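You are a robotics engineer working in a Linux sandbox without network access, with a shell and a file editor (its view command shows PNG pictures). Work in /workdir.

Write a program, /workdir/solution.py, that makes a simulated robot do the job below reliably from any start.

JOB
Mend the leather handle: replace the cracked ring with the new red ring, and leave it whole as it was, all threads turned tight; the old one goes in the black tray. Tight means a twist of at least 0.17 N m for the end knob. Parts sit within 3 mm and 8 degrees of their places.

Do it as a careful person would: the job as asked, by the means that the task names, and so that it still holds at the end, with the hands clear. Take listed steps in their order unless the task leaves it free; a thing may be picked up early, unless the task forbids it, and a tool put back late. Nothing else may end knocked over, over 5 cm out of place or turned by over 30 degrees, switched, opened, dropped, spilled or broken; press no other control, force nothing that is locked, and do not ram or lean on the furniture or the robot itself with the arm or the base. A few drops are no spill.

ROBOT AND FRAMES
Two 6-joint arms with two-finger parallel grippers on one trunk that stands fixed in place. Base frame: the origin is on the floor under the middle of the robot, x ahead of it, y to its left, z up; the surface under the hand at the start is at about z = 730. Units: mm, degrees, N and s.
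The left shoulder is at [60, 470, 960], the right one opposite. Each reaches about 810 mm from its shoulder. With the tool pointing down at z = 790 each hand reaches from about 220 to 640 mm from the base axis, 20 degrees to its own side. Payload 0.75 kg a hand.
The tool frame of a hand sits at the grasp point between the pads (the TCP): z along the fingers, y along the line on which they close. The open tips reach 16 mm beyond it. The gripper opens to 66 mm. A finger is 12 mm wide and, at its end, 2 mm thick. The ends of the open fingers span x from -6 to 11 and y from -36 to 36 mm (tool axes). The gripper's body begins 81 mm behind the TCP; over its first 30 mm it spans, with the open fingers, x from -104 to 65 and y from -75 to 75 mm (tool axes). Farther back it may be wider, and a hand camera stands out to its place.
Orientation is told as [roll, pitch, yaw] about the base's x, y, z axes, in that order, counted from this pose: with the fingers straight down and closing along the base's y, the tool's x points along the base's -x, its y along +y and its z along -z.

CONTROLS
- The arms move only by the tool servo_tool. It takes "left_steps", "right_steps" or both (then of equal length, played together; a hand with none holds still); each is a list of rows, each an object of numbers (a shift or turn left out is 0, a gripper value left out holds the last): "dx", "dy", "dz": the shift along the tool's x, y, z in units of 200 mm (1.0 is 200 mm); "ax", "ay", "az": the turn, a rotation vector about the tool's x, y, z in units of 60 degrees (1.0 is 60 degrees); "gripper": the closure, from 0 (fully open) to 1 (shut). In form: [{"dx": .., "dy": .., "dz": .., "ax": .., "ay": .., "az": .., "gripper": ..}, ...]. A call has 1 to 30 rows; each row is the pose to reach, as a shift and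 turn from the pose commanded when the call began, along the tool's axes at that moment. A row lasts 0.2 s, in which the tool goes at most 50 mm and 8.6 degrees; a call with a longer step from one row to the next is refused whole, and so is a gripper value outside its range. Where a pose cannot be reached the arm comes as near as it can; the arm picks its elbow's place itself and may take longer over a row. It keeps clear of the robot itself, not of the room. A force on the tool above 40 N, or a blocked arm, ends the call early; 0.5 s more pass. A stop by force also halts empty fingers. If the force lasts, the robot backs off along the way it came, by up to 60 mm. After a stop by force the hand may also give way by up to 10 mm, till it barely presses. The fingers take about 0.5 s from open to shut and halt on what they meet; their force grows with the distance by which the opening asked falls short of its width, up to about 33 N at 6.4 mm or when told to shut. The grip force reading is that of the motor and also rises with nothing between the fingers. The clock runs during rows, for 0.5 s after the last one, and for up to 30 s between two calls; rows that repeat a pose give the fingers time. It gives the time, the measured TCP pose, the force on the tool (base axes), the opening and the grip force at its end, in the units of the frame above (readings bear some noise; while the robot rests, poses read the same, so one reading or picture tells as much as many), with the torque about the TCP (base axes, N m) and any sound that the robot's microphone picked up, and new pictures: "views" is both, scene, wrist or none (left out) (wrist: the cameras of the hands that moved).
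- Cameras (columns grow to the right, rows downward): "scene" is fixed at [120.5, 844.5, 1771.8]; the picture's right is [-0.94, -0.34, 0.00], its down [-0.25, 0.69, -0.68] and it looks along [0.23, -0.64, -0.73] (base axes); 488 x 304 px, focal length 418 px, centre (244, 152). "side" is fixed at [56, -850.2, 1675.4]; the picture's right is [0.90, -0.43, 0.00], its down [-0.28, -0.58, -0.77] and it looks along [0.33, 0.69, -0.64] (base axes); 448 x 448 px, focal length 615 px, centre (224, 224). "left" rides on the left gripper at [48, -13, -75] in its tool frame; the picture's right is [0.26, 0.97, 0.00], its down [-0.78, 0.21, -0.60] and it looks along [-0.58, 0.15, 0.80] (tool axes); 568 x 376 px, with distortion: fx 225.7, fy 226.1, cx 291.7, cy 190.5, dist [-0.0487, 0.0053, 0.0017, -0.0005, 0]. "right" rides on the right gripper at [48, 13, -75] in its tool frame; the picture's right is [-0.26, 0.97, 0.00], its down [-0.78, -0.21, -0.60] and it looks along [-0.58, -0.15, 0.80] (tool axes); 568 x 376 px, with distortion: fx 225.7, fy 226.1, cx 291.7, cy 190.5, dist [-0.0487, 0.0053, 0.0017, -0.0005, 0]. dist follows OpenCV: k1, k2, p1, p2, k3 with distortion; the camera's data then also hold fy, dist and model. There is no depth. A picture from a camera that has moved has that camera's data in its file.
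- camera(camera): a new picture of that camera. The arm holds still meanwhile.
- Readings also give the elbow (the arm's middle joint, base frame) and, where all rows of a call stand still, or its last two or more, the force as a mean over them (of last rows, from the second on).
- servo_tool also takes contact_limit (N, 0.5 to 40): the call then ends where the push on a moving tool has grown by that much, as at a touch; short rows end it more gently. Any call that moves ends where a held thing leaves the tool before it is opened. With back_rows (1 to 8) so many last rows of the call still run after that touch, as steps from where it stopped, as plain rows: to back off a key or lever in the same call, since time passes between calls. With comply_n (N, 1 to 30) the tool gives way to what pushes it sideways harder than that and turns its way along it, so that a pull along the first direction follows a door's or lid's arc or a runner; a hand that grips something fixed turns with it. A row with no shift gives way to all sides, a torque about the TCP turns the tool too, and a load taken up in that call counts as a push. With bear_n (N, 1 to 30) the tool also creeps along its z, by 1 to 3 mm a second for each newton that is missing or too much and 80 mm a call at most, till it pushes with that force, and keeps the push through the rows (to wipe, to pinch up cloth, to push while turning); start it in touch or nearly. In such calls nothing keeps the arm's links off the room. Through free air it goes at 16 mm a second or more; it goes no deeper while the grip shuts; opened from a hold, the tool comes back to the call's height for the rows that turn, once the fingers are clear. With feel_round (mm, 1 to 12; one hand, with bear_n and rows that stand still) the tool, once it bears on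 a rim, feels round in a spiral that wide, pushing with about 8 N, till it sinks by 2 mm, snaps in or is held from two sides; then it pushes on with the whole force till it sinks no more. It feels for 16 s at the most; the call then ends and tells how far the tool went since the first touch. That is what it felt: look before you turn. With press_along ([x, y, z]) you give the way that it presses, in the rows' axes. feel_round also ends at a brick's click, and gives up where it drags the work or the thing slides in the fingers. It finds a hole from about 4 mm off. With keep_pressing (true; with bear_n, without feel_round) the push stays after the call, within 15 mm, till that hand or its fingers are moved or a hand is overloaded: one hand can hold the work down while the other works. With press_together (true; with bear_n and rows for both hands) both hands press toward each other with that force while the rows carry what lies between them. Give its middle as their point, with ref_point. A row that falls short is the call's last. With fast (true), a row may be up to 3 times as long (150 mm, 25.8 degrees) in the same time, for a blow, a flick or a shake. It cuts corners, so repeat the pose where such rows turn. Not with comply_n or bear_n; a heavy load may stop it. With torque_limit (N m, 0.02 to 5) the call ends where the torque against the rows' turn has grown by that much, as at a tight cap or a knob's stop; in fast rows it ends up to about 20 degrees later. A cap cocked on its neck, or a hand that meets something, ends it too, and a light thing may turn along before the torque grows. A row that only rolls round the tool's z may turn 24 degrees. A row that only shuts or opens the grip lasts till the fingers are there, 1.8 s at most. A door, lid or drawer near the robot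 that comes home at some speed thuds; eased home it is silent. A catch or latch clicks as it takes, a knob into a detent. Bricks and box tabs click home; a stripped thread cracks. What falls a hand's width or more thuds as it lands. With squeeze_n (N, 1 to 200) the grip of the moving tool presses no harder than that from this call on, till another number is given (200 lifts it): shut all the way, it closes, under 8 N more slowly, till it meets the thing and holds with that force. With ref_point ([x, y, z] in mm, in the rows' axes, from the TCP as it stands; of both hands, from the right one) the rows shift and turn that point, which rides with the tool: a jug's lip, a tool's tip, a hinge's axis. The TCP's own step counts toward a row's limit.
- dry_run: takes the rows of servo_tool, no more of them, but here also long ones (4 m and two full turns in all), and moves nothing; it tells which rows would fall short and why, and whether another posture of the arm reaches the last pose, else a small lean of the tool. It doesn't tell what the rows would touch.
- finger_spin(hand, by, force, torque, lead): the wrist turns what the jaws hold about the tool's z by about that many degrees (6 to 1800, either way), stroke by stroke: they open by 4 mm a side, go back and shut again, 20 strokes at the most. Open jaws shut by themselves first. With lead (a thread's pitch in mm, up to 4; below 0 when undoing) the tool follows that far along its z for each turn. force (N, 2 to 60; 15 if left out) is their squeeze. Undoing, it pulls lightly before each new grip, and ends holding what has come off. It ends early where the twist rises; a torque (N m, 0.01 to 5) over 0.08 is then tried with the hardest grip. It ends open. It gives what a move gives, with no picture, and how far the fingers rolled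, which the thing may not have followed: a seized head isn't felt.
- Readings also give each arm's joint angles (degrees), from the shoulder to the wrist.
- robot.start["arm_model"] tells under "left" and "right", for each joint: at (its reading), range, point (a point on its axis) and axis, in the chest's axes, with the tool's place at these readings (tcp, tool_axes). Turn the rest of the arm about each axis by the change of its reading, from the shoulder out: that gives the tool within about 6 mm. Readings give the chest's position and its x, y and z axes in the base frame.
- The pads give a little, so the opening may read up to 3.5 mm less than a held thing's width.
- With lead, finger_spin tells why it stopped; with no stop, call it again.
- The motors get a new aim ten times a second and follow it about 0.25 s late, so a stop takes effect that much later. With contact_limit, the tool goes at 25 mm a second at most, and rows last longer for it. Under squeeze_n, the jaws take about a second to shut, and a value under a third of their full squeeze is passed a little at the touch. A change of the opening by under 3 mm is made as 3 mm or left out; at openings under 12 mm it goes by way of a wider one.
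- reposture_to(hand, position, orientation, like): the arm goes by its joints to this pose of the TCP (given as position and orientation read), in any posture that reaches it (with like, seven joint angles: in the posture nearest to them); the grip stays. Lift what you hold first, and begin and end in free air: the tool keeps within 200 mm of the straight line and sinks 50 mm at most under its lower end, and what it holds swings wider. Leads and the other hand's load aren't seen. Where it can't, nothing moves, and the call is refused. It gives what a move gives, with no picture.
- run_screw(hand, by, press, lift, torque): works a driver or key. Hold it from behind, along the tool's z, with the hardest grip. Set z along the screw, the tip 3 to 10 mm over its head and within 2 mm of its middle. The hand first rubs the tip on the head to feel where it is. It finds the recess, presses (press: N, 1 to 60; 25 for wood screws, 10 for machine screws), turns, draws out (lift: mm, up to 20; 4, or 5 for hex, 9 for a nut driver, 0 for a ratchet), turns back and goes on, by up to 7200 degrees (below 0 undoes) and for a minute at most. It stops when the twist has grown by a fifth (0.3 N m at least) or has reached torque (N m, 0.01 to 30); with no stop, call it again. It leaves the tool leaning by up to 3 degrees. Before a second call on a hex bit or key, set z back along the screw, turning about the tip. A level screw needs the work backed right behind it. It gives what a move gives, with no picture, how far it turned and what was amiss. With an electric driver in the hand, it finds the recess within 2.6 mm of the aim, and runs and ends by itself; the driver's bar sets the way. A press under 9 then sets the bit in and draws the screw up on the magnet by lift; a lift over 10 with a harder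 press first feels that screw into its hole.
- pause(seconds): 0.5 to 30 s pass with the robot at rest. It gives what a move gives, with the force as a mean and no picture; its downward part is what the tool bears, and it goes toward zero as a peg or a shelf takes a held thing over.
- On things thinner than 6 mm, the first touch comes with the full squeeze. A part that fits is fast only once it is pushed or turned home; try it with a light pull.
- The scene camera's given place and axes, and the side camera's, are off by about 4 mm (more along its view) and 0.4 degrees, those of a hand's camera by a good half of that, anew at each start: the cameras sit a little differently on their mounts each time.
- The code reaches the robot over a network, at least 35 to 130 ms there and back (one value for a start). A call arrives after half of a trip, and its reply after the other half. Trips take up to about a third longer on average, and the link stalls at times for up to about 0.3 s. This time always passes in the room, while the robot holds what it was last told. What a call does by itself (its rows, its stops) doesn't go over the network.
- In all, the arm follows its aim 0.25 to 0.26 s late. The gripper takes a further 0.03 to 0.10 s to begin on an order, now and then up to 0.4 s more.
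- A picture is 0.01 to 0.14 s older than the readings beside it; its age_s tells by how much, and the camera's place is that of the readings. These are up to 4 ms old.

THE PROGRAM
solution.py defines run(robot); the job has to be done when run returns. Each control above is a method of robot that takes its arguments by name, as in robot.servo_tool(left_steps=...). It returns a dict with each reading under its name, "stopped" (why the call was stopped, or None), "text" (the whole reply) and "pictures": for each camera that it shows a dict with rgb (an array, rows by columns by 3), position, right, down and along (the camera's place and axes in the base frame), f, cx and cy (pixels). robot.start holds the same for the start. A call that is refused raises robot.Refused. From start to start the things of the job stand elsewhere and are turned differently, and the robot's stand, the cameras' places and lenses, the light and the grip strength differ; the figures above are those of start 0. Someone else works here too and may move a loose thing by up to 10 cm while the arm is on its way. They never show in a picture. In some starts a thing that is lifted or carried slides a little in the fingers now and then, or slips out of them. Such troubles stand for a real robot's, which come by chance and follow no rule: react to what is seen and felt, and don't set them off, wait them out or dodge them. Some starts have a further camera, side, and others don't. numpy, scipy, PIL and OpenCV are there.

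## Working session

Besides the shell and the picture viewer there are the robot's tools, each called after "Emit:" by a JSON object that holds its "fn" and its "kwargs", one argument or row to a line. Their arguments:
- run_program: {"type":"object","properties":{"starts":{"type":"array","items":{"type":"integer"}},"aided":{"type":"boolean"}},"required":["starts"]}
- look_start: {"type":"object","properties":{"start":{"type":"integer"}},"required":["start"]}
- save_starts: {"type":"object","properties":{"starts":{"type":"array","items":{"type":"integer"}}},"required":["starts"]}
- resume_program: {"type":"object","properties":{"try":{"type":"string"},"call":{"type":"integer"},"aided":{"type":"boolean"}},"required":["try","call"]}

Start 0 reads:
time: 0.0
left_position: [312.6, 167.7, 1074.4]
left_orientation: [0.9, 0.7, -0.1]
left_contact_force: [-0.3, 0.1, 1.6]
left_ft_torque: [-0.02, -0.01, 0.0]
left_width: 66.0
left_finger_force: 0.1
left_joint angles: [50.1, 7.7, 0.0, 77.6, 0.0, 95.9, 49.9]
left_elbow: [123.9, 394.0, 1248.9]
right_position: [324.4, -138.3, 1052.8]
right_orientation: [-0.9, 0.8, 0.2]
right_contact_force: [0.0, -0.7, -0.2]
right_ft_torque: [-0.02, 0.02, 0.02]
right_width: 66.0
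right_finger_force: 0.0
right_joint angles: [51.4, 13.7, 0.0, 73.4, 0.1, 94.1, 51.1]
right_elbow: [140.0, -369.0, 1236.9]
chest position: [-0.1, -0.1, 959.9]
chest axes: [[1.0, 0.0, 0.0], [0.0, 1.0, 0.0], [0.0, 0.0, 1.0]]
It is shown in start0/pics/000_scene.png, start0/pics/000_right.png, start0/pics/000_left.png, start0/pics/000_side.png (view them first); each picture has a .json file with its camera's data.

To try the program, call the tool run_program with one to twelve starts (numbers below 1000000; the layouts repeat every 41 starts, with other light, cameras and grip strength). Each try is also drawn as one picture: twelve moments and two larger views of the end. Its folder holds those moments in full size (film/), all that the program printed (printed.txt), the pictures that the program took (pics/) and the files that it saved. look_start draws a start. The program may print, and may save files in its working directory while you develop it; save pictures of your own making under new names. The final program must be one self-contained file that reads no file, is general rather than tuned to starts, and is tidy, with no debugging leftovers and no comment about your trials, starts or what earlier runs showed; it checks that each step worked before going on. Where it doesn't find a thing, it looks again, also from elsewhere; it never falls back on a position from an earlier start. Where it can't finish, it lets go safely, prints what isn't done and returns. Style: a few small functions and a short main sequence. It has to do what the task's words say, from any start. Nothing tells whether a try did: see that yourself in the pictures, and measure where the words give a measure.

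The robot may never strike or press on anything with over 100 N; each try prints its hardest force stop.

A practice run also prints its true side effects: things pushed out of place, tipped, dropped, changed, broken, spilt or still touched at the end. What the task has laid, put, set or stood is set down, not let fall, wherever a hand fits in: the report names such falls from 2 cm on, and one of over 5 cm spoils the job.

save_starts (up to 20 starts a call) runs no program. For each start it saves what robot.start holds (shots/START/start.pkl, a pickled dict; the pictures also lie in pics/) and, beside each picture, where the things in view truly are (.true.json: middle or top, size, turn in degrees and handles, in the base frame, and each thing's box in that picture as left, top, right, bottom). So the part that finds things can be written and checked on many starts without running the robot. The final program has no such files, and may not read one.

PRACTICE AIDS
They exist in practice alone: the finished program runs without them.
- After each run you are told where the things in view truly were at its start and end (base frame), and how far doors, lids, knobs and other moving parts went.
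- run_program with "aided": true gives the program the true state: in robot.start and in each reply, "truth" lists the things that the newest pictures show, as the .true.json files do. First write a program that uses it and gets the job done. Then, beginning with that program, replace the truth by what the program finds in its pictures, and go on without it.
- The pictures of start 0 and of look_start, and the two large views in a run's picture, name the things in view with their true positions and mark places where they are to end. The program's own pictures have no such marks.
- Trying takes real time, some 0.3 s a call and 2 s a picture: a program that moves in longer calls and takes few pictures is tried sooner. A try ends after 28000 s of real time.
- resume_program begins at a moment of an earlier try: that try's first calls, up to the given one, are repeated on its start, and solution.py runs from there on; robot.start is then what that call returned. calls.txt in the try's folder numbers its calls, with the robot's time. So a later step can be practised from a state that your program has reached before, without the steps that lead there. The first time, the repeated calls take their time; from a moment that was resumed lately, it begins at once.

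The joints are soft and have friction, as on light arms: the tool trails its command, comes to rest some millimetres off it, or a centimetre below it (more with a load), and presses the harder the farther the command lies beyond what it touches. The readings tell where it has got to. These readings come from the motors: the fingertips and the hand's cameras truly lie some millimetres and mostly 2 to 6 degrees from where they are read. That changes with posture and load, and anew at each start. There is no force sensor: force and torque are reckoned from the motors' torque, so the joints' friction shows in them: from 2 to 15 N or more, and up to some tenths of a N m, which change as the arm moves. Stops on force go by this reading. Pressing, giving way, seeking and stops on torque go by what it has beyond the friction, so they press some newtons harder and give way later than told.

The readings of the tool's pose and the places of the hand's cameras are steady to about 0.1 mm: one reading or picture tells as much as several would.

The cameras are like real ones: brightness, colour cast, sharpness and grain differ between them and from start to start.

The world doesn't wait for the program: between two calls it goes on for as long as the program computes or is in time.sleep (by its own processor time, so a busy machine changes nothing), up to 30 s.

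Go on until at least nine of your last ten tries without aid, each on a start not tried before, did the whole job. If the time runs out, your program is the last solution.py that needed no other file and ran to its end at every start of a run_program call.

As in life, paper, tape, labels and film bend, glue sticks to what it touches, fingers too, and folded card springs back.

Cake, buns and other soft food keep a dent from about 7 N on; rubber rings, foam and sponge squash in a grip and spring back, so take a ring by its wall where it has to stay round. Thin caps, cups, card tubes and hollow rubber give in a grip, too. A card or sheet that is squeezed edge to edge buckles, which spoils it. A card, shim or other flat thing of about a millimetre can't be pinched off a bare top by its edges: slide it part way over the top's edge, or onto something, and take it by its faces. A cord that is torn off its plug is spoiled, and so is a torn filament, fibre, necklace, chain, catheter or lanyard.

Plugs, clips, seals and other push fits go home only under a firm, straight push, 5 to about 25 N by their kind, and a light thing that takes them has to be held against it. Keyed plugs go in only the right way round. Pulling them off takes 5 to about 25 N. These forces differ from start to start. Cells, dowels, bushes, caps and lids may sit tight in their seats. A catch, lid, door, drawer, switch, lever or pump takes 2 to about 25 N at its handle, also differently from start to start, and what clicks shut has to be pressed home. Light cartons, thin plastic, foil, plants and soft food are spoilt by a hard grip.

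```bash
cd /workdir; ls -laR . | head -50; cat start0/pics/*.json; nproc; python3 -V
```

```text
.:
total 16
drwxr-xr-x  4 agent agent 4096 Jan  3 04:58 .
drwxr-xr-x 22 root  root  4096 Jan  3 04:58 ..
drwxr-xr-x  2 agent agent 4096 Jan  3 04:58 pics
drwxr-xr-x  3 agent agent 4096 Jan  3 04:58 start0

./pics:
total 8
drwxr-xr-x 2 agent agent 4096 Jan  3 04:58 .
drwxr-xr-x 4 agent agent 4096 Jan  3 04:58 ..

./start0:
total 12
drwxr-xr-x 3 agent agent 4096 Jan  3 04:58 .
drwxr-xr-x 4 agent agent 4096 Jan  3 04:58 ..
drwxr-xr-x 2 agent agent 4096 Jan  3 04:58 pics

./start0/pics:
total 1116
drwxr-xr-x 2 agent agent   4096 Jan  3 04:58 .
drwxr-xr-x 3 agent agent   4096 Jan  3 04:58 ..
-rw-r--r-- 1 agent agent    270 Jan  1  1970 000_left.json
-rw-r--r-- 1 agent agent 296467 Jan  1  1970 000_left.png
-rw-r--r-- 1 agent agent    276 Jan  1  1970 000_right.json
-rw-r--r-- 1 agent agent 290237 Jan  1  1970 000_right.png
-rw-r--r-- 1 agent agent    193 Jan  1  1970 000_scene.json
-rw-r--r-- 1 agent agent 234919 Jan  1  1970 000_scene.png
-rw-r--r-- 1 agent agent    196 Jan  1  1970 000_side.json
-rw-r--r-- 1 agent agent 290611 Jan  1  1970 000_side.png
{"position": [264.9, 154.6, 1148.6], "right": [-0.2524, 0.9674, 0.019], "down": [0.784, 0.193, 0.59], "along": [0.5671, 0.1638, -0.8071], "f": 225.7, "cx": 291.7, "cy": 190.5, "fy": 226.1, "dist": [-0.0487, 0.0053, 0.0017, -0.0005, 0], "model": "radial", "age_s": 0.039}{"position": [278.7, -124.0, 1129.0], "right": [0.254, 0.967, -0.0184], "down": [0.7841, -0.1947, 0.5893], "along": [0.5663, -0.1641, -0.8077], "f": 225.7, "cx": 291.7, "cy": 190.5, "fy": 226.1, "dist": [-0.0487, 0.0053, 0.0017, -0.0005, 0], "model": "radial", "age_s": 0.034}{"position": [120.5, 844.5, 1771.8], "right": [-0.94, -0.3412, 0.0], "down": [-0.249, 0.686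, -0.6836], "along": [0.2333, -0.6426, -0.7298], "f": 417.6, "cx": 244.0, "cy": 152.0, "age_s": 0.017}{"position": [56.0, -850.2, 1675.4], "right": [0.9018, -0.4322, 0.0], "down": [-0.2764, -0.5767, -0.7688], "along": [0.3323, 0.6932, -0.6395], "f": 615.4, "cx": 224.0, "cy": 224.0, "age_s": 0.025}2
Python 3.13.15
```

View /workdir/start0/pics/000_scene.png

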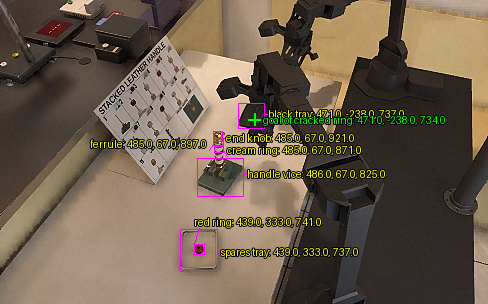

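View /workdir/start0/pics/000_right.png

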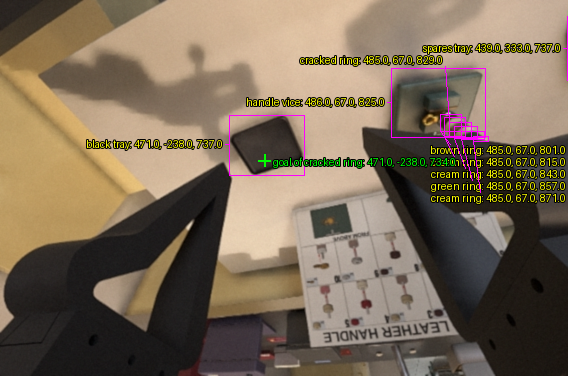

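View /workdir/start0/pics/000_left.png

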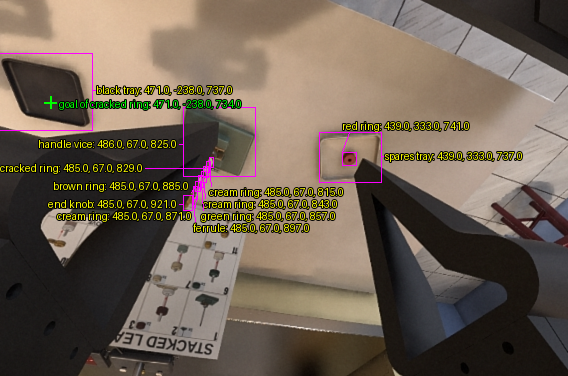

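View /workdir/start0/pics/000_side.png

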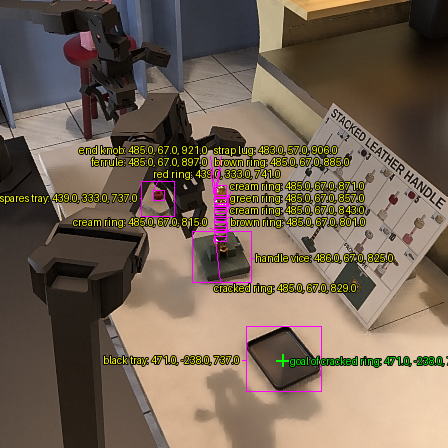

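Emit:
{"fn": "save_starts", "kwargs": {
  "starts": [0,1,2,3,4,5,6,7,8,9,10,11,12,13,14,15,16,17,18,19]
}}

```text
shots/0: start.pkl, pics/000_scene.true.json, pics/000_right.true.json, pics/000_left.true.json, pics/000_side.true.json
shots/1: start.pkl, pics/000_scene.true.json, pics/000_right.true.json, pics/000_left.true.json, pics/000_side.true.json
shots/2: start.pkl, pics/000_scene.true.json, pics/000_right.true.json, pics/000_left.true.json, pics/000_side.true.json
shots/3: start.pkl, pics/000_scene.true.json, pics/000_right.true.json, pics/000_left.true.json, pics/000_side.true.json
shots/4: start.pkl, pics/000_scene.true.json, pics/000_right.true.json, pics/000_left.true.json, pics/000_side.true.json
shots/5: start.pkl, pics/000_scene.true.json, pics/000_right.true.json, pics/000_left.true.json, pics/000_side.true.json
shots/6: start.pkl, pics/000_scene.true.json, pics/000_right.true.json, pics/000_left.true.json, pics/000_side.true.json
shots/7: start.pkl, pics/000_scene.true.json, pics/000_right.true.json, pics/000_left.true.json, pics/000_side.true.json
shots/8: start.pkl, pics/000_scene.true.json, pics/000_right.true.json, pics/000_left.true.json, pics/000_side.true.json
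shots/9: start.pkl, pics/000_scene.true.json, pics/000_right.true.json, pics/000_left.true.json, pics/000_side.true.json
shots/10: start.pkl, pics/000_scene.true.json, pics/000_right.true.json, pics/000_left.true.json, pics/000_side.true.json
shots/11: start.pkl, pics/000_scene.true.json, pics/000_right.true.json, pics/000_left.true.json, pics/000_side.true.json
shots/12: start.pkl, pics/000_scene.true.json, pics/000_right.true.json, pics/000_left.true.json, pics/000_side.true.json
shots/13: start.pkl, pics/000_scene.true.json, pics/000_right.true.json, pics/000_left.true.json, pics/000_side.true.json
shots/14: start.pkl, pics/000_scene.true.json, pics/000_right.true.json, pics/000_left.true.json, pics/000_side.true.json
shots/15: start.pkl, pics/000_scene.true.json, pics/000_right.true.json, pics/000_left.true.json, pics/000_side.true.json
shots/16: start.pkl, pics/000_scene.true.json, pics/000_right.true.json, pics/000_left.true.json, pics/000_side.true.json
shots/17: start.pkl, pics/000_scene.true.json, pics/000_right.true.json, pics/000_left.true.json, pics/000_side.true.json
shots/18: start.pkl, pics/000_scene.true.json, pics/000_right.true.json, pics/000_left.true.json, pics/000_side.true.json
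shots/19: start.pkl, pics/000_scene.true.json, pics/000_right.true.json, pics/000_left.true.json, pics/000_side.true.json
```

```bash
cd /workdir; ls -R shots/0 pics | head -30; for c in scene left side; do python3 -c "
import json
d=json.load(open('shots/0/pics/000_$c.true.json'))
print(type(d))
for x in (d if isinstance(d,list) else d.items()): print(x)
"; done; python3 -c "
import pickle
d=pickle.load(open('shots/0/start.pkl','rb'))
for k,v in d.items():
    if k=='pictures':
        for c,p in v.items(): print(c,{a:(b if a!='rgb' else b.shape) for a,b in p.items()})
    else: print(k,':',v)
"
```

```text
pics:

shots/0:
pics
start.pkl

shots/0/pics:
000_left.json
000_left.png
000_left.true.json
000_right.json
000_right.png
000_right.true.json
000_scene.json
000_scene.png
000_scene.true.json
000_side.json
000_side.png
000_side.true.json
<class 'dict'>
('time_s', 0.0)
('things', [{'name': 'handle vice', 'centre': [486.0, 67.0, 825.0], 'size': [130.0, 102.0, 191.0], 'yaw': -98.0, 'tilt': 0, 'foot_top_z': [730.0, 921.0], 'box': [197, 158, 243, 196]}, {'name': 'brown ring', 'centre': [485.0, 67.0, 801.0], 'size': [26.0, 25.0, 14.0], 'yaw': -98.0, 'tilt': 0, 'foot_top_z': [794.0, 808.0]}, {'name': 'cream ring', 'centre': [485.0, 67.0, 815.0], 'size': [26.0, 25.0, 14.0], 'yaw': -98.0, 'tilt': 0, 'foot_top_z': [808.0, 822.0]}, {'name': 'red ring', 'centre': [439.0, 333.0, 741.0], 'size': [26.0, 25.0, 14.0], 'yaw': -68.0, 'tilt': 0, 'foot_top_z': [734.0, 748.0], 'box': [194, 244, 204, 254]}, {'name': 'cream ring', 'centre': [485.0, 67.0, 843.0], 'size': [26.0, 25.0, 14.0], 'yaw': -98.0, 'tilt': 0, 'foot_top_z': [836.0, 850.0]}, {'name': 'green ring', 'centre': [485.0, 67.0, 857.0], 'size': [26.0, 25.0, 14.0], 'yaw': -98.0, 'tilt': 0, 'foot_top_z': [850.0, 864.0]}, {'name':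 'cream ring', 'centre': [485.0, 67.0, 871.0], 'size': [26.0, 25.0, 14.0], 'yaw': -98.0, 'tilt': 0, 'foot_top_z': [864.0, 878.0], 'box': [214, 146, 223, 152]}, {'name': 'brown ring', 'centre': [485.0, 67.0, 885.0], 'size': [26.0, 25.0, 14.0], 'yaw': -98.0, 'tilt': 0, 'foot_top_z': [878.0, 892.0]}, {'name': 'ferrule', 'centre': [485.0, 67.0, 897.0], 'size': [28.0, 26.0, 10.0], 'yaw': -98.0, 'tilt': 0, 'foot_top_z': [892.0, 902.0], 'box': [213, 139, 223, 145]}, {'name': 'strap lug', 'centre': [483.0, 57.0, 906.0], 'size': [45.0, 23.0, 8.0], 'yaw': -98.0, 'tilt': 0, 'foot_top_z': [902.0, 910.0]}, {'name': 'end knob', 'centre': [485.0, 67.0, 921.0], 'size': [23.0, 22.0, 22.0], 'yaw': -98.0, 'tilt': 0, 'foot_top_z': [910.0, 932.0], 'box': [213, 131, 222, 141]}, {'name': 'cracked ring', 'centre': [485.0, 67.0, 829.0], 'size': [26.0, 25.0, 14.0], 'yaw': -98.0, 'tilt': 0, 'foot_top_z': [822.0, 836.0]}, {'name': 'black tray', 'top': [471.0, -238.0, 734.0], 'size': [110.0, 90.0], 'yaw': -87.0}, {'name': 'black tray', 'centre': [471.0, -238.0, 737.0], 'size': [120.0, 100.0, 14.0], 'yaw': -87.0, 'tilt': 0, 'foot_top_z': [730.0, 744.0], 'box': [238, 103, 264, 128]}, {'name': 'spares tray', 'centre': [439.0, 333.0, 737.0], 'size': [120.0, 100.0, 14.0], 'yaw': -68.0, 'tilt': 0, 'foot_top_z': [730.0, 744.0], 'box': [180, 229, 217, 271]}])
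<class 'dict'>
('time_s', 0.0)
('things', [{'name': 'handle vice', 'centre': [486.0, 67.0, 825.0], 'size': [130.0, 102.0, 191.0], 'yaw': -98.0, 'tilt': 0, 'foot_top_z': [730.0, 921.0], 'box': [183, 107, 255, 176]}, {'name': 'brown ring', 'centre': [485.0, 67.0, 801.0], 'size': [26.0, 25.0, 14.0], 'yaw': -98.0, 'tilt': 0, 'foot_top_z': [794.0, 808.0]}, {'name': 'cream ring', 'centre': [485.0, 67.0, 815.0], 'size': [26.0, 25.0, 14.0], 'yaw': -98.0, 'tilt': 0, 'foot_top_z': [808.0, 822.0], 'box': [209, 157, 213, 167]}, {'name': 'red ring', 'centre': [439.0, 333.0, 741.0], 'size': [26.0, 25.0, 14.0], 'yaw': -68.0, 'tilt': 0, 'foot_top_z': [734.0, 748.0], 'box': [342, 152, 356, 165]}, {'name': 'cream ring', 'centre': [485.0, 67.0, 843.0], 'size': [26.0, 25.0, 14.0], 'yaw': -98.0, 'tilt': 0, 'foot_top_z': [836.0, 850.0], 'box': [203, 166, 208, 177]}, {'name': 'green ring', 'centre': [485.0, 67.0, 857.0], 'size': [26.0, 25.0, 14.0], 'yaw': -98.0, 'tilt': 0, 'foot_top_z': [850.0, 864.0], 'box': [201, 171, 206, 182]}, {'name': 'cream ring', 'centre': [485.0, 67.0, 871.0], 'size': [26.0, 25.0, 14.0], 'yaw': -98.0, 'tilt': 0, 'foot_top_z': [864.0, 878.0], 'box': [198, 175, 203, 187]}, {'name': 'brown ring', 'centre': [485.0, 67.0, 885.0], 'size': [26.0, 25.0, 14.0], 'yaw': -98.0, 'tilt': 0, 'foot_top_z': [878.0, 892.0], 'box': [195, 181, 200, 191]}, {'name': 'ferrule', 'centre': [485.0, 67.0, 897.0], 'size': [28.0, 26.0, 10.0], 'yaw': -98.0, 'tilt': 0, 'foot_top_z': [892.0, 902.0], 'box': [193, 186, 197, 199]}, {'name': 'strap lug', 'centre': [483.0, 57.0, 906.0], 'size': [45.0, 23.0, 8.0], 'yaw': -98.0, 'tilt': 0, 'foot_top_z': [902.0, 910.0]}, {'name': 'end knob', 'centre': [485.0, 67.0, 921.0], 'size': [23.0, 22.0, 22.0], 'yaw': -98.0, 'tilt': 0, 'foot_top_z': [910.0, 932.0], 'box':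 [183, 195, 192, 210]}, {'name': 'cracked ring', 'centre': [485.0, 67.0, 829.0], 'size': [26.0, 25.0, 14.0], 'yaw': -98.0, 'tilt': 0, 'foot_top_z': [822.0, 836.0], 'box': [206, 161, 210, 172]}, {'name': 'black tray', 'top': [471.0, -238.0, 734.0], 'size': [110.0, 90.0], 'yaw': -87.0}, {'name': 'black tray', 'centre': [471.0, -238.0, 737.0], 'size': [120.0, 100.0, 14.0], 'yaw': -87.0, 'tilt': 0, 'foot_top_z': [730.0, 744.0], 'box': [-2, 53, 92, 130]}, {'name': 'spares tray', 'centre': [439.0, 333.0, 737.0], 'size': [120.0, 100.0, 14.0], 'yaw': -68.0, 'tilt': 0, 'foot_top_z': [730.0, 744.0], 'box': [319, 132, 381, 182]}])
<class 'dict'>
('time_s', 0.0)
('things', [{'name': 'handle vice', 'centre': [486.0, 67.0, 825.0], 'size': [130.0, 102.0, 191.0], 'yaw': -98.0, 'tilt': 0, 'foot_top_z': [730.0, 921.0], 'box': [192, 231, 251, 282]}, {'name': 'brown ring', 'centre': [485.0, 67.0, 801.0], 'size': [26.0, 25.0, 14.0], 'yaw': -98.0, 'tilt': 0, 'foot_top_z': [794.0, 808.0], 'box': [214, 232, 226, 241]}, {'name': 'cream ring', 'centre': [485.0, 67.0, 815.0], 'size': [26.0, 25.0, 14.0], 'yaw': -98.0, 'tilt': 0, 'foot_top_z': [808.0, 822.0], 'box': [214, 229, 226, 236]}, {'name': 'red ring', 'centre': [439.0, 333.0, 741.0], 'size': [26.0, 25.0, 14.0], 'yaw': -68.0, 'tilt': 0, 'foot_top_z': [734.0, 748.0], 'box': [153, 190, 164, 200]}, {'name': 'cream ring', 'centre': [485.0, 67.0, 843.0], 'size': [26.0, 25.0, 14.0], 'yaw': -98.0, 'tilt': 0, 'foot_top_z': [836.0, 850.0], 'box': [214, 218, 226, 226]}, {'name': 'green ring', 'centre': [485.0, 67.0, 857.0], 'size': [26.0, 25.0, 14.0], 'yaw': -98.0, 'tilt': 0, 'foot_top_z': [850.0, 864.0], 'box': [214, 213, 226, 221]}, {'name': 'cream ring', 'centre': [485.0, 67.0, 871.0], 'size': [26.0, 25.0, 14.0], 'yaw': -98.0, 'tilt': 0, 'foot_top_z':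 [864.0, 878.0], 'box': [214, 208, 226, 216]}, {'name': 'brown ring', 'centre': [485.0, 67.0, 885.0], 'size': [26.0, 25.0, 14.0], 'yaw': -98.0, 'tilt': 0, 'foot_top_z': [878.0, 892.0], 'box': [214, 203, 226, 210]}, {'name': 'ferrule', 'centre': [485.0, 67.0, 897.0], 'size': [28.0, 26.0, 10.0], 'yaw': -98.0, 'tilt': 0, 'foot_top_z': [892.0, 902.0], 'box': [214, 197, 227, 205]}, {'name': 'strap lug', 'centre': [483.0, 57.0, 906.0], 'size': [45.0, 23.0, 8.0], 'yaw': -98.0, 'tilt': 0, 'foot_top_z': [902.0, 910.0], 'box': [214, 195, 228, 206]}, {'name': 'end knob', 'centre': [485.0, 67.0, 921.0], 'size': [23.0, 22.0, 22.0], 'yaw': -98.0, 'tilt': 0, 'foot_top_z': [910.0, 932.0], 'box': [214, 185, 226, 198]}, {'name': 'cracked ring', 'centre': [485.0, 67.0, 829.0], 'size': [26.0, 25.0, 14.0], 'yaw': -98.0, 'tilt': 0, 'foot_top_z': [822.0, 836.0], 'box': [214, 222, 227, 231]}, {'name': 'black tray', 'top': [471.0, -238.0, 734.0], 'size': [110.0, 90.0], 'yaw': -87.0}, {'name': 'black tray', 'centre': [471.0, -238.0, 737.0], 'size': [120.0, 100.0, 14.0], 'yaw': -87.0, 'tilt': 0, 'foot_top_z': [730.0, 744.0], 'box': [246, 326, 321, 391]}, {'name': 'spares tray', 'centre': [439.0, 333.0, 737.0], 'size': [120.0, 100.0, 14.0], 'yaw': -68.0, 'tilt': 0, 'foot_top_z': [730.0, 744.0], 'box': [141, 181, 174, 216]}])
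stopped : None
text : time: 0.0
left_position: [312.6, 167.7, 1074.4]
left_orientation: [0.9, 0.7, -0.1]
left_contact_force: [-0.3, 0.1, 1.6]
left_ft_torque: [-0.02, -0.01, 0.0]
left_width: 66.0
left_finger_force: 0.1
left_joint angles: [50.1, 7.7, 0.0, 77.6, 0.0, 95.9, 49.9]
left_elbow: [123.9, 394.0, 1248.9]
right_position: [324.4, -138.3, 1052.8]
right_orientation: [-0.9, 0.8, 0.2]
right_contact_force: [0.0, -0.7, -0.2]
right_ft_torque: [-0.02, 0.02, 0.02]
right_width: 66.0
right_finger_force: 0.0
right_joint angles: [51.4, 13.7, 0.0, 73.4, 0.1, 94.1, 51.1]
right_elbow: [140.0, -369.0, 1236.9]
chest position: [-0.1, -0.1, 959.9]
chest axes: [[1.0, 0.0, 0.0], [0.0, 1.0, 0.0], [0.0, 0.0, 1.0]]
time : 0.0
left_position : [312.6, 167.7, 1074.4]
left_orientation : [0.9, 0.7, -0.1]
left_contact_force : [-0.3, 0.1, 1.6]
left_ft_torque : [-0.02, -0.01, 0.0]
left_width : 66.0
left_finger_force : 0.1
left_joint angles : [50.1, 7.7, 0.0, 77.6, 0.0, 95.9, 49.9]
left_elbow : [123.9, 394.0, 1248.9]
right_position : [324.4, -138.3, 1052.8]
right_orientation : [-0.9, 0.8, 0.2]
right_contact_force : [0.0, -0.7, -0.2]
right_ft_torque : [-0.02, 0.02, 0.02]
right_width : 66.0
right_finger_force : 0.0
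right_joint angles : [51.4, 13.7, 0.0, 73.4, 0.1, 94.1, 51.1]
right_elbow : [140.0, -369.0, 1236.9]
chest position : [-0.1, -0.1, 959.9]
chest axes : [[1.0, 0.0, 0.0], [0.0, 1.0, 0.0], [0.0, 0.0, 1.0]]
scene {'position': array([ 120.5,  844.5, 1771.8]), 'right': array([-0.94  , -0.3412,  0.    ]), 'down': array([-0.249 ,  0.686 , -0.6836]), 'along': array([ 0.2333, -0.6426, -0.7298]), 'f': 417.6, 'cx': 244.0, 'cy': 152.0, 'age_s': 0.017, 'rgb': (304, 488, 3)}
right {'position': array([ 278.7, -124. , 1129. ]), 'right': array([ 0.254 ,  0.967 , -0.0184]), 'down': array([ 0.7841, -0.1947,  0.5893]), 'along': array([ 0.5663, -0.1641, -0.8077]), 'f': 225.7, 'cx': 291.7, 'cy': 190.5, 'fy': 226.1, 'dist': array([-0.0487,  0.0053,  0.0017, -0.0005,  0.    ]), 'model': 'radial', 'age_s': 0.034, 'rgb': (376, 568, 3)}
left {'position': array([ 264.9,  154.6, 1148.6]), 'right': array([-0.2524,  0.9674,  0.019 ]), 'down': array([0.784, 0.193, 0.59 ]), 'along': array([ 0.5671,  0.1638, -0.8071]), 'f': 225.7, 'cx': 291.7, 'cy': 190.5, 'fy': 226.1, 'dist': array([-0.0487,  0.0053,  0.0017, -0.0005,  0.    ]), 'model': 'radial', 'age_s': 0.039, 'rgb': (376, 568, 3)}
side {'position': array([  56. , -850.2, 1675.4]), 'right': array([ 0.9018, -0.4322,  0.    ]), 'down': array([-0.2764, -0.5767, -0.7688]), 'along': array([ 0.3323,  0.6932, -0.6395]), 'f': 615.4, 'cx': 224.0, 'cy': 224.0, 'age_s': 0.025, 'rgb': (448, 448, 3)}
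arm_model : {'left': {'at': [50.09, 7.69, 0.01, 77.59, 0.01, 95.94, 49.94], 'range': [[-175.0, 175.0], [-104.0, 70.0], [0.0, 0.0], [2.0, 178.0], [-175.0, 175.0], [-105.0, 126.0], [-175.0, 175.0]], 'point': [[60.0, 470.0, -48.0], [60.0, 470.0, 0.0], [60.0, 470.0, 0.0], [123.6, 394.0, 289.3], [251.5, 241.1, 305.8], [315.4, 164.6, 314.0], [314.0, 166.3, 209.3]], 'axis': [[0.0, 0.0, -1.0], [0.7671, 0.6416, 0.0], [0.0, 0.0, 0.0], [0.7671, 0.6416, 0.0], [-0.6394, 0.7645, -0.0823], [0.7671, 0.6416, -0.0002], [0.0138, -0.0162, 0.9998]], 'slides': [False, False, False, False, False, False, False], 'tcp': [312.7, 167.9, 114.3], 'tool_axes': [[-0.9999, 0.0018, 0.0131], [0.002, 0.9999, 0.0162], [-0.013, 0.0162, -0.9998]]}, 'right': {'at': [51.4, 13.67, 0.0, 73.45, 0.08, 94.09, 51.14], 'range': [[-175.0, 175.0], [-104.0, 70.0], [0.0, 0.0], [2.0, 178.0], [-175.0, 175.0], [-105.0, 126.0], [-175.0, 175.0]], 'point': [[60.0, -470.0, -48.1], [60.0, -470.0, 0.0], [60.0, -470.0, 0.0], [140.3, -369.4, 277.4], [264.9, -213.3, 287.5], [327.2, -135.2, 292.5], [325.7, -136.8, 187.8]], 'axis': [[0.0, 0.0, 1.0], [-0.7816, 0.6238, 0.0], [0.0, 0.0, 0.0], [-0.7816, 0.6238, 0.0], [0.623, 0.7806, 0.0503], [-0.7816, 0.6238, 0.0014], [-0.0142, -0.0156, -0.9998]], 'slides': [False, False, False, False, False, False, False], 'tcp': [324.5, -138.3, 92.8], 'tool_axes': [[-0.9999, -0.0038, 0.0135], [-0.004, 0.9999, -0.0155], [-0.0134, -0.0156, -0.9998]]}}
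```

Emit:
{"fn": "save_starts", "kwargs": {
  "starts": [20,21,22,23,24,25,26,27,28,29,30,31,32,33,34,35,36,37,38,39]
}}

```text
shots/20: start.pkl, pics/000_scene.true.json, pics/000_right.true.json, pics/000_left.true.json, pics/000_side.true.json
shots/21: start.pkl, pics/000_scene.true.json, pics/000_right.true.json, pics/000_left.true.json, pics/000_side.true.json
shots/22: start.pkl, pics/000_scene.true.json, pics/000_right.true.json, pics/000_left.true.json, pics/000_side.true.json
shots/23: start.pkl, pics/000_scene.true.json, pics/000_right.true.json, pics/000_left.true.json, pics/000_side.true.json
shots/24: start.pkl, pics/000_scene.true.json, pics/000_right.true.json, pics/000_left.true.json, pics/000_side.true.json
shots/25: start.pkl, pics/000_scene.true.json, pics/000_right.true.json, pics/000_left.true.json, pics/000_side.true.json
shots/26: start.pkl, pics/000_scene.true.json, pics/000_right.true.json, pics/000_left.true.json, pics/000_side.true.json
shots/27: start.pkl, pics/000_scene.true.json, pics/000_right.true.json, pics/000_left.true.json, pics/000_side.true.json
shots/28: start.pkl, pics/000_scene.true.json, pics/000_right.true.json, pics/000_left.true.json, pics/000_side.true.json
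shots/29: start.pkl, pics/000_scene.true.json, pics/000_right.true.json, pics/000_left.true.json, pics/000_side.true.json
shots/30: start.pkl, pics/000_scene.true.json, pics/000_right.true.json, pics/000_left.true.json, pics/000_side.true.json
shots/31: start.pkl, pics/000_scene.true.json, pics/000_right.true.json, pics/000_left.true.json, pics/000_side.true.json
shots/32: start.pkl, pics/000_scene.true.json, pics/000_right.true.json, pics/000_left.true.json, pics/000_side.true.json
shots/33: start.pkl, pics/000_scene.true.json, pics/000_right.true.json, pics/000_left.true.json, pics/000_side.true.json
shots/34: start.pkl, pics/000_scene.true.json, pics/000_right.true.json, pics/000_left.true.json, pics/000_side.true.json
shots/35: start.pkl, pics/000_scene.true.json, pics/000_right.true.json, pics/000_left.true.json, pics/000_side.true.json
shots/36: start.pkl, pics/000_scene.true.json, pics/000_right.true.json, pics/000_left.true.json, pics/000_side.true.json
shots/37: start.pkl, pics/000_scene.true.json, pics/000_right.true.json, pics/000_left.true.json, pics/000_side.true.json
shots/38: start.pkl, pics/000_scene.true.json, pics/000_right.true.json, pics/000_left.true.json, pics/000_side.true.json
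shots/39: start.pkl, pics/000_scene.true.json, pics/000_right.true.json, pics/000_left.true.json, pics/000_side.true.json
```

```bash
cd /workdir; cat > summ.py <<'E'
import json,pickle,glob,os
for s in range(40):
    d=pickle.load(open(f'shots/{s}/start.pkl','rb'))
    T={}
    allt=[]
    for f in glob.glob(f'shots/{s}/pics/*.true.json'):
        for t in json.load(open(f))['things']:
            if 'centre' in t:
                T[(t['name'],tuple(t['centre']))]=t
    L=list(T.values())
    v=[t for t in L if t['name']=='handle vice'][0]
    st=sorted([t for t in L if abs(t['centre'][0]-v['centre'][0])<25 and abs(t['centre'][1]-v['centre'][1])<25 and t is not v],key=lambda t:t['centre'][2])
    print(s,list(d['pictures']),'vice',v['centre'],v['size'],v['yaw'],v['foot_top_z'])
    print('    ',' | '.join(f"{t['name'].replace(' ring','')} {t['foot_top_z'][0]:.0f}"+(f" {t['size']} {t['yaw']}" if 'ring' not in t['name'] or 'crack' in t['name'] else '') for t in st))
    print('    ',' | '.join(f"{t['name']} {t['centre']} {t['yaw']}" for t in L if t not in st and t is not v))
E
python3 summ.py | sed 's/\.0//g'
```

```text
0 ['scene', 'right', 'left', 'side'] vice [486, 67, 825] [130, 102, 191] -98 [730, 921]
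     brown 794 | cream 808 | cracked 822 [26, 25, 14] -98 | cream 836 | green 850 | cream 864 | brown 878 | ferrule 892 [28, 26, 10] -98 | strap lug 902 [45, 23, 8] -98 | end knob 910 [23, 22, 22] -98
     red ring [439, 333, 741] -68 | black tray [471, -238, 737] -87 | spares tray [439, 333, 737] -68
1 ['scene', 'right', 'left', 'side'] vice [374, 62, 825] [130, 102, 191] -96 [730, 921]
     brown 794 | cream 808 | cracked 822 [26, 25, 14] -96 | cream 836 | green 850 | cream 864 | brown 878 | ferrule 892 [28, 26, 10] -96 | strap lug 902 [45, 23, 8] -96 | end knob 910 [23, 22, 22] -96
     red ring [342, 347, 741] -77 | spares tray [342, 347, 737] -77 | black tray [419, -240, 737] -101
2 ['scene', 'right', 'left', 'side'] vice [505, 116, 825] [130, 102, 191] -101 [730, 921]
     brown 794 | cream 808 | cracked 822 [26, 25, 14] -101 | cream 836 | green 850 | cream 864 | brown 878 | ferrule 892 [28, 26, 10] -101 | strap lug 902 [45, 23, 8] -101 | end knob 910 [23, 22, 22] -101
     red ring [469, 394, 741] -100 | black tray [468, -189, 737] -90 | spares tray [469, 394, 737] -100
3 ['scene', 'right', 'left', 'side'] vice [400, 218, 825] [130, 102, 191] -108 [730, 921]
     brown 794 | cream 808 | cracked 822 [26, 25, 14] -108 | cream 836 | green 850 | cream 864 | brown 878 | ferrule 892 [28, 26, 10] -108 | strap lug 902 [45, 23, 8] -108 | end knob 910 [23, 22, 22] -108
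     red ring [309, 498, 741] -92 | spares tray [309, 498, 737] -92
4 ['scene', 'right', 'left', 'side'] vice [428, 228, 825] [130, 102, 191] -84 [730, 921]
     brown 794 | cream 808 | cracked 822 [26, 25, 14] -84 | cream 836 | green 850 | cream 864 | brown 878 | ferrule 892 [28, 26, 10] -84 | strap lug 902 [45, 23, 8] -84 | end knob 910 [23, 22, 22] -84
     red ring [365, 487, 741] -82 | black tray [431, -85, 737] -91 | spares tray [365, 487, 737] -82
5 ['scene', 'right', 'left', 'side'] vice [432, 18, 825] [130, 102, 191] -87 [730, 921]
     brown 794 | cream 808 | cracked 822 [26, 25, 14] -87 | cream 836 | green 850 | cream 864 | brown 878 | ferrule 892 [28, 26, 10] -87 | strap lug 902 [45, 23, 8] -87 | end knob 910 [23, 22, 22] -87
     red ring [373, 303, 741] -66 | spares tray [373, 303, 737] -66 | black tray [437, -288, 737] -77
6 ['scene', 'right', 'left', 'side'] vice [388, 224, 825] [130, 102, 191] -90 [730, 921]
     brown 794 | cream 808 | cracked 822 [26, 25, 14] -90 | cream 836 | green 850 | cream 864 | brown 878 | ferrule 892 [28, 26, 10] -90 | strap lug 902 [45, 23, 8] -90 | end knob 910 [23, 22, 22] -90
     red ring [312, 486, 741] -81 | black tray [401, -98, 737] -77 | spares tray [312, 486, 737] -81
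7 ['scene', 'right', 'left', 'side'] vice [443, 122, 825] [130, 102, 191] -85 [730, 921]
     brown 794 | cream 808 | cracked 822 [26, 25, 14] -85 | cream 836 | green 850 | cream 864 | brown 878 | ferrule 892 [28, 26, 10] -85 | strap lug 902 [45, 23, 8] -85 | end knob 910 [23, 22, 22] -85
     red ring [370, 391, 741] -86 | spares tray [370, 391, 737] -86 | black tray [374, -199, 737] -90 | leaflet [717, 128, 863] -83
8 ['scene', 'right', 'left', 'side'] vice [456, 115, 825] [130, 102, 191] -101 [730, 921]
     brown 794 | cream 808 | cracked 822 [26, 25, 14] -101 | cream 836 | green 850 | cream 864 | brown 878 | ferrule 892 [28, 26, 10] -101 | strap lug 902 [45, 23, 8] -101 | end knob 910 [23, 22, 22] -101
     red ring [362, 410, 741] -84 | black tray [415, -183, 737] -91 | spares tray [362, 410, 737] -84
9 ['scene', 'right', 'left', 'side'] vice [384, 121, 825] [130, 102, 191] -114 [730, 921]
     brown 794 | cream 808 | cracked 822 [26, 25, 14] -114 | cream 836 | green 850 | cream 864 | brown 878 | ferrule 892 [28, 26, 10] -114 | strap lug 902 [45, 23, 8] -114 | end knob 910 [23, 22, 22] -114
     red ring [348, 406, 741] -93 | black tray [422, -198, 737] -75 | spares tray [348, 406, 737] -93 | leaflet [650, 9, 863] -89
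10 ['scene', 'right', 'left', 'side'] vice [385, 9, 825] [130, 102, 191] -87 [730, 921]
     brown 794 | cream 808 | cracked 822 [26, 25, 14] -87 | cream 836 | green 850 | cream 864 | brown 878 | ferrule 892 [28, 26, 10] -87 | strap lug 902 [45, 23, 8] -87 | end knob 910 [23, 22, 22] -87
     red ring [354, 296, 741] -67 | black tray [376, -293, 737] -85 | spares tray [354, 296, 737] -67
11 ['scene', 'right', 'left', 'side'] vice [478, 78, 825] [130, 102, 191] -96 [730, 921]
     brown 794 | cream 808 | cracked 822 [26, 25, 14] -96 | cream 836 | green 850 | cream 864 | brown 878 | ferrule 892 [28, 26, 10] -96 | strap lug 902 [45, 23, 8] -96 | end knob 910 [23, 22, 22] -96
     red ring [414, 328, 741] -97 | spares tray [414, 328, 737] -97 | black tray [475, -233, 737] -95
12 ['scene', 'right', 'left', 'side'] vice [491, 78, 825] [130, 102, 191] -92 [730, 921]
     brown 794 | cream 808 | cracked 822 [26, 25, 14] -92 | cream 836 | green 850 | cream 864 | brown 878 | ferrule 892 [28, 26, 10] -92 | strap lug 902 [45, 23, 8] -92 | end knob 910 [23, 22, 22] -92
     red ring [480, 333, 741] -82 | black tray [476, -240, 737] -97
13 ['scene', 'right', 'left', 'side'] vice [360, 105, 825] [130, 102, 191] -90 [730, 921]
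     brown 794 | cream 808 | cracked 822 [26, 25, 14] -90 | cream 836 | green 850 | cream 864 | brown 878 | ferrule 892 [28, 26, 10] -90 | strap lug 902 [45, 23, 8] -90 | end knob 910 [23, 22, 22] -90
     red ring [347, 381, 741] -90 | black tray [360, -165, 737] -90 | spares tray [347, 381, 737] -90
14 ['scene', 'right', 'left', 'side'] vice [481, 76, 825] [130, 102, 191] -85 [730, 921]
     brown 794 | cream 808 | cracked 822 [26, 25, 14] -85 | cream 836 | green 850 | cream 864 | brown 878 | ferrule 892 [28, 26, 10] -85 | strap lug 902 [45, 23, 8] -85 | end knob 910 [23, 22, 22] -85
     red ring [425, 346, 741] -86 | black tray [486, -235, 737] -88 | spares tray [425, 346, 737] -86
15 ['scene', 'right', 'left', 'side'] vice [442, 79, 825] [130, 102, 191] -87 [730, 921]
     brown 794 | cream 808 | cracked 822 [26, 25, 14] -87 | cream 836 | green 850 | cream 864 | brown 878 | ferrule 892 [28, 26, 10] -87 | strap lug 902 [45, 23, 8] -87 | end knob 910 [23, 22, 22] -87
     red ring [385, 362, 741] -104 | black tray [430, -236, 737] -92 | spares tray [385, 362, 737] -104
16 ['scene', 'right', 'left', 'side'] vice [491, 126, 825] [130, 102, 191] -95 [730, 921]
     brown 794 | cream 808 | cracked 822 [26, 25, 14] -95 | cream 836 | green 850 | cream 864 | brown 878 | ferrule 892 [28, 26, 10] -95 | strap lug 902 [45, 23, 8] -95 | end knob 910 [23, 22, 22] -95
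     red ring [484, 396, 741] -109 | black tray [476, -191, 737] -99 | spares tray [484, 396, 737] -109
17 ['scene', 'right', 'left', 'side'] vice [533, 174, 825] [130, 102, 191] -90 [730, 921]
     brown 794 | cream 808 | cracked 822 [26, 25, 14] -90 | cream 836 | green 850 | cream 864 | brown 878 | ferrule 892 [28, 26, 10] -90 | strap lug 902 [45, 23, 8] -90 | end knob 910 [23, 22, 22] -90
     red ring [512, 431, 741] -88 | black tray [518, -130, 737] -88
18 ['scene', 'right', 'left', 'side'] vice [426, 113, 825] [130, 102, 191] -84 [730, 921]
     brown 794 | cream 808 | cracked 822 [26, 25, 14] -84 | cream 836 | green 850 | cream 864 | brown 878 | ferrule 892 [28, 26, 10] -84 | strap lug 902 [45, 23, 8] -84 | end knob 910 [23, 22, 22] -84
     red ring [366, 409, 741] -75 | black tray [423, -178, 737] -89 | spares tray [366, 409, 737] -75
19 ['scene', 'right', 'left', 'side'] vice [520, 221, 825] [130, 102, 191] -94 [730, 921]
     brown 794 | cream 808 | cracked 822 [26, 25, 14] -94 | cream 836 | green 850 | cream 864 | brown 878 | ferrule 892 [28, 26, 10] -94 | strap lug 902 [45, 23, 8] -94 | end knob 910 [23, 22, 22] -94
     red ring [459, 493, 741] -115 | spares tray [459, 493, 737] -115 | black tray [535, -95, 737] -98
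20 ['scene', 'right', 'left', 'side'] vice [401, 120, 825] [130, 102, 191] -93 [730, 921]
     brown 794 | cream 808 | cracked 822 [26, 25, 14] -93 | cream 836 | green 850 | cream 864 | brown 878 | ferrule 892 [28, 26, 10] -93 | strap lug 902 [45, 23, 8] -93 | end knob 910 [23, 22, 22] -93
     red ring [327, 380, 741] -95 | black tray [379, -198, 737] -111 | spares tray [327, 380, 737] -95
21 ['scene', 'right', 'left', 'side'] vice [371, 8, 825] [130, 102, 191] -94 [730, 921]
     brown 794 | cream 808 | cracked 822 [26, 25, 14] -94 | cream 836 | green 850 | cream 864 | brown 878 | ferrule 892 [28, 26, 10] -94 | strap lug 902 [45, 23, 8] -94 | end knob 910 [23, 22, 22] -94
     red ring [349, 306, 741] -99 | black tray [390, -289, 737] -90 | spares tray [349, 306, 737] -99 | leaflet [669, -46, 863] -90
22 ['scene', 'right', 'left', 'side'] vice [410, 105, 825] [130, 102, 191] -90 [730, 921]
     brown 794 | cream 808 | cracked 822 [26, 25, 14] -90 | cream 836 | green 850 | cream 864 | brown 878 | ferrule 892 [28, 26, 10] -90 | strap lug 902 [45, 23, 8] -90 | end knob 910 [23, 22, 22] -90
     red ring [405, 407, 741] -119 | black tray [453, -186, 737] -89 | spares tray [405, 407, 737] -119
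23 ['scene', 'right', 'left', 'side'] vice [386, 220, 825] [130, 102, 191] -87 [730, 921]
     brown 794 | cream 808 | cracked 822 [26, 25, 14] -87 | cream 836 | green 850 | cream 864 | brown 878 | ferrule 892 [28, 26, 10] -87 | strap lug 902 [45, 23, 8] -87 | end knob 910 [23, 22, 22] -87
     red ring [301, 506, 741] -98 | spares tray [301, 506, 737] -98
24 ['scene', 'right', 'left', 'side'] vice [391, 161, 825] [130, 102, 191] -83 [730, 921]
     brown 794 | cream 808 | cracked 822 [26, 25, 14] -83 | cream 836 | green 850 | cream 864 | brown 878 | ferrule 892 [28, 26, 10] -83 | strap lug 902 [45, 23, 8] -83 | end knob 910 [23, 22, 22] -83
     red ring [380, 423, 741] -86 | black tray [401, -141, 737] -73 | spares tray [380, 423, 737] -86 | leaflet [675, 208, 863] -96
25 ['scene', 'right', 'left', 'side'] vice [448, 112, 825] [130, 102, 191] -98 [730, 921]
     brown 794 | cream 808 | cracked 822 [26, 25, 14] -98 | cream 836 | green 850 | cream 864 | brown 878 | ferrule 892 [28, 26, 10] -98 | strap lug 902 [45, 23, 8] -98 | end knob 910 [23, 22, 22] -98
     red ring [388, 390, 741] -94 | spares tray [388, 390, 737] -94 | black tray [410, -165, 737] -90 | leaflet [718, 179, 863] -89
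26 ['scene', 'right', 'left', 'side'] vice [481, 226, 825] [130, 102, 191] -87 [730, 921]
     brown 794 | cream 808 | cracked 822 [26, 25, 14] -87 | cream 836 | green 850 | cream 864 | brown 878 | ferrule 892 [28, 26, 10] -87 | strap lug 902 [45, 23, 8] -87 | end knob 910 [23, 22, 22] -87
     red ring [403, 478, 741] -95 | spares tray [403, 478, 737] -95
27 ['scene', 'right', 'left', 'side'] vice [413, 165, 825] [130, 102, 191] -79 [730, 921]
     brown 794 | cream 808 | cracked 822 [26, 25, 14] -79 | cream 836 | green 850 | cream 864 | brown 878 | ferrule 892 [28, 26, 10] -79 | strap lug 902 [45, 23, 8] -79 | end knob 910 [23, 22, 22] -79
     red ring [323, 452, 741] -63 | black tray [405, -143, 737] -101 | spares tray [323, 452, 737] -63 | leaflet [649, 178, 863] -92
28 ['scene', 'right', 'left', 'side'] vice [360, 105, 825] [130, 102, 191] -90 [730, 921]
     brown 794 | cream 808 | cracked 822 [26, 25, 14] -90 | cream 836 | green 850 | cream 864 | brown 878 | ferrule 892 [28, 26, 10] -90 | strap lug 902 [45, 23, 8] -90 | end knob 910 [23, 22, 22] -90
     red ring [378, 401, 741] -71 | black tray [394, -188, 737] -92 | spares tray [378, 401, 737] -71 | leaflet [678, 100, 863] -92
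29 ['scene', 'right', 'left', 'side'] vice [376, 178, 825] [130, 102, 191] -80 [730, 921]
     brown 794 | cream 808 | cracked 822 [26, 25, 14] -80 | cream 836 | green 850 | cream 864 | brown 878 | ferrule 892 [28, 26, 10] -80 | strap lug 902 [45, 23, 8] -80 | end knob 910 [23, 22, 22] -80
     red ring [329, 441, 741] -83 | spares tray [329, 441, 737] -83 | black tray [389, -149, 737] -92
30 ['scene', 'right', 'left', 'side'] vice [406, 168, 825] [130, 102, 191] -86 [730, 921]
     brown 794 | cream 808 | cracked 822 [26, 25, 14] -86 | cream 836 | green 850 | cream 864 | brown 878 | ferrule 892 [28, 26, 10] -86 | strap lug 902 [45, 23, 8] -86 | end knob 910 [23, 22, 22] -86
     red ring [297, 455, 741] -94 | black tray [395, -148, 737] -87
31 ['scene', 'right', 'left', 'side'] vice [365, 120, 825] [130, 102, 191] -85 [730, 921]
     brown 794 | cream 808 | cracked 822 [26, 25, 14] -85 | cream 836 | green 850 | cream 864 | brown 878 | ferrule 892 [28, 26, 10] -85 | strap lug 902 [45, 23, 8] -85 | end knob 910 [23, 22, 22] -85
     red ring [301, 389, 741] -113 | spares tray [301, 389, 737] -113 | black tray [386, -196, 737] -83 | leaflet [656, 79, 863] -87
32 ['scene', 'right', 'left', 'side'] vice [492, 166, 825] [130, 102, 191] -90 [730, 921]
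     brown 794 | cream 808 | cracked 822 [26, 25, 14] -90 | cream 836 | green 850 | cream 864 | brown 878 | ferrule 892 [28, 26, 10] -90 | strap lug 902 [45, 23, 8] -90 | end knob 910 [23, 22, 22] -90
     red ring [402, 439, 741] -84 | spares tray [402, 439, 737] -84 | black tray [513, -135, 737] -83
33 ['scene', 'right', 'left', 'side'] vice [521, 210, 825] [130, 102, 191] -87 [730, 921]
     brown 794 | cream 808 | cracked 822 [26, 25, 14] -87 | cream 836 | green 850 | cream 864 | brown 878 | ferrule 892 [28, 26, 10] -87 | strap lug 902 [45, 23, 8] -87 | end knob 910 [23, 22, 22] -87
     red ring [528, 507, 741] -110 | black tray [553, -88, 737] -88
34 ['scene', 'right', 'left', 'side'] vice [413, 125, 825] [130, 102, 191] -87 [730, 921]
     brown 794 | cream 808 | cracked 822 [26, 25, 14] -87 | cream 836 | green 850 | cream 864 | brown 878 | ferrule 892 [28, 26, 10] -87 | strap lug 902 [45, 23, 8] -87 | end knob 910 [23, 22, 22] -87
     red ring [389, 378, 741] -74 | black tray [360, -165, 737] -90
35 ['scene', 'right', 'left', 'side'] vice [387, 221, 825] [130, 102, 191] -108 [730, 921]
     brown 794 | cream 808 | cracked 822 [26, 25, 14] -108 | cream 836 | green 850 | cream 864 | brown 878 | ferrule 892 [28, 26, 10] -108 | strap lug 902 [45, 23, 8] -108 | end knob 910 [23, 22, 22] -108
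     red ring [378, 506, 741] -75 | black tray [383, -79, 737] -86 | leaflet [660, 99, 863] -86
36 ['scene', 'right', 'left', 'side'] vice [436, 120, 825] [130, 102, 191] -94 [730, 921]
     brown 794 | cream 808 | cracked 822 [26, 25, 14] -94 | cream 836 | green 850 | cream 864 | brown 878 | ferrule 892 [28, 26, 10] -94 | strap lug 902 [45, 23, 8] -94 | end knob 910 [23, 22, 22] -94
     red ring [430, 414, 741] -79 | black tray [429, -185, 737] -102
37 ['scene', 'right', 'left', 'side'] vice [403, 70, 825] [130, 102, 191] -92 [730, 921]
     brown 794 | cream 808 | cracked 822 [26, 25, 14] -92 | cream 836 | green 850 | cream 864 | brown 878 | ferrule 892 [28, 26, 10] -92 | strap lug 902 [45, 23, 8] -92 | end knob 910 [23, 22, 22] -92
     red ring [310, 328, 741] -77 | black tray [393, -244, 737] -83 | spares tray [310, 328, 737] -77
38 ['scene', 'right', 'left', 'side'] vice [398, 120, 825] [130, 102, 191] -77 [730, 921]
     brown 794 | cream 808 | cracked 822 [26, 25, 14] -77 | cream 836 | green 850 | cream 864 | brown 878 | ferrule 892 [28, 26, 10] -77 | strap lug 902 [45, 23, 8] -77 | end knob 910 [23, 22, 22] -77
     red ring [383, 385, 741] -89 | spares tray [383, 385, 737] -89 | black tray [380, -193, 737] -87 | leaflet [655, 11, 863] -93
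39 ['scene', 'right', 'left', 'side'] vice [449, 123, 825] [130, 102, 191] -94 [730, 921]
     brown 794 | cream 808 | cracked 822 [26, 25, 14] -94 | cream 836 | green 850 | cream 864 | brown 878 | ferrule 892 [28, 26, 10] -94 | strap lug 902 [45, 23, 8] -94 | end knob 910 [23, 22, 22] -94
     red ring [415, 390, 741] -68 | black tray [424, -191, 737] -103 | spares tray [415, 390, 737] -68
```

```bash
cd /workdir; mkdir -p v; cat > up.py <<'E'
import sys,cv2
# up.py in out scale [x0 y0 x1 y1]
a=sys.argv
im=cv2.imread(a[1])
if len(a)>4:
    x0,y0,x1,y1=map(int,a[4:8]); im=im[y0:y1,x0:x1]
s=float(a[3])
cv2.imwrite(a[2],cv2.resize(im,None,fx=s,fy=s,interpolation=cv2.INTER_CUBIC))
E
python3 up.py shots/0/pics/000_side.png v/a.png 4 150 90 448 400;  python3 up.py shots/1/pics/000_left.png v/b.png 2
```

```text
(no output)
```

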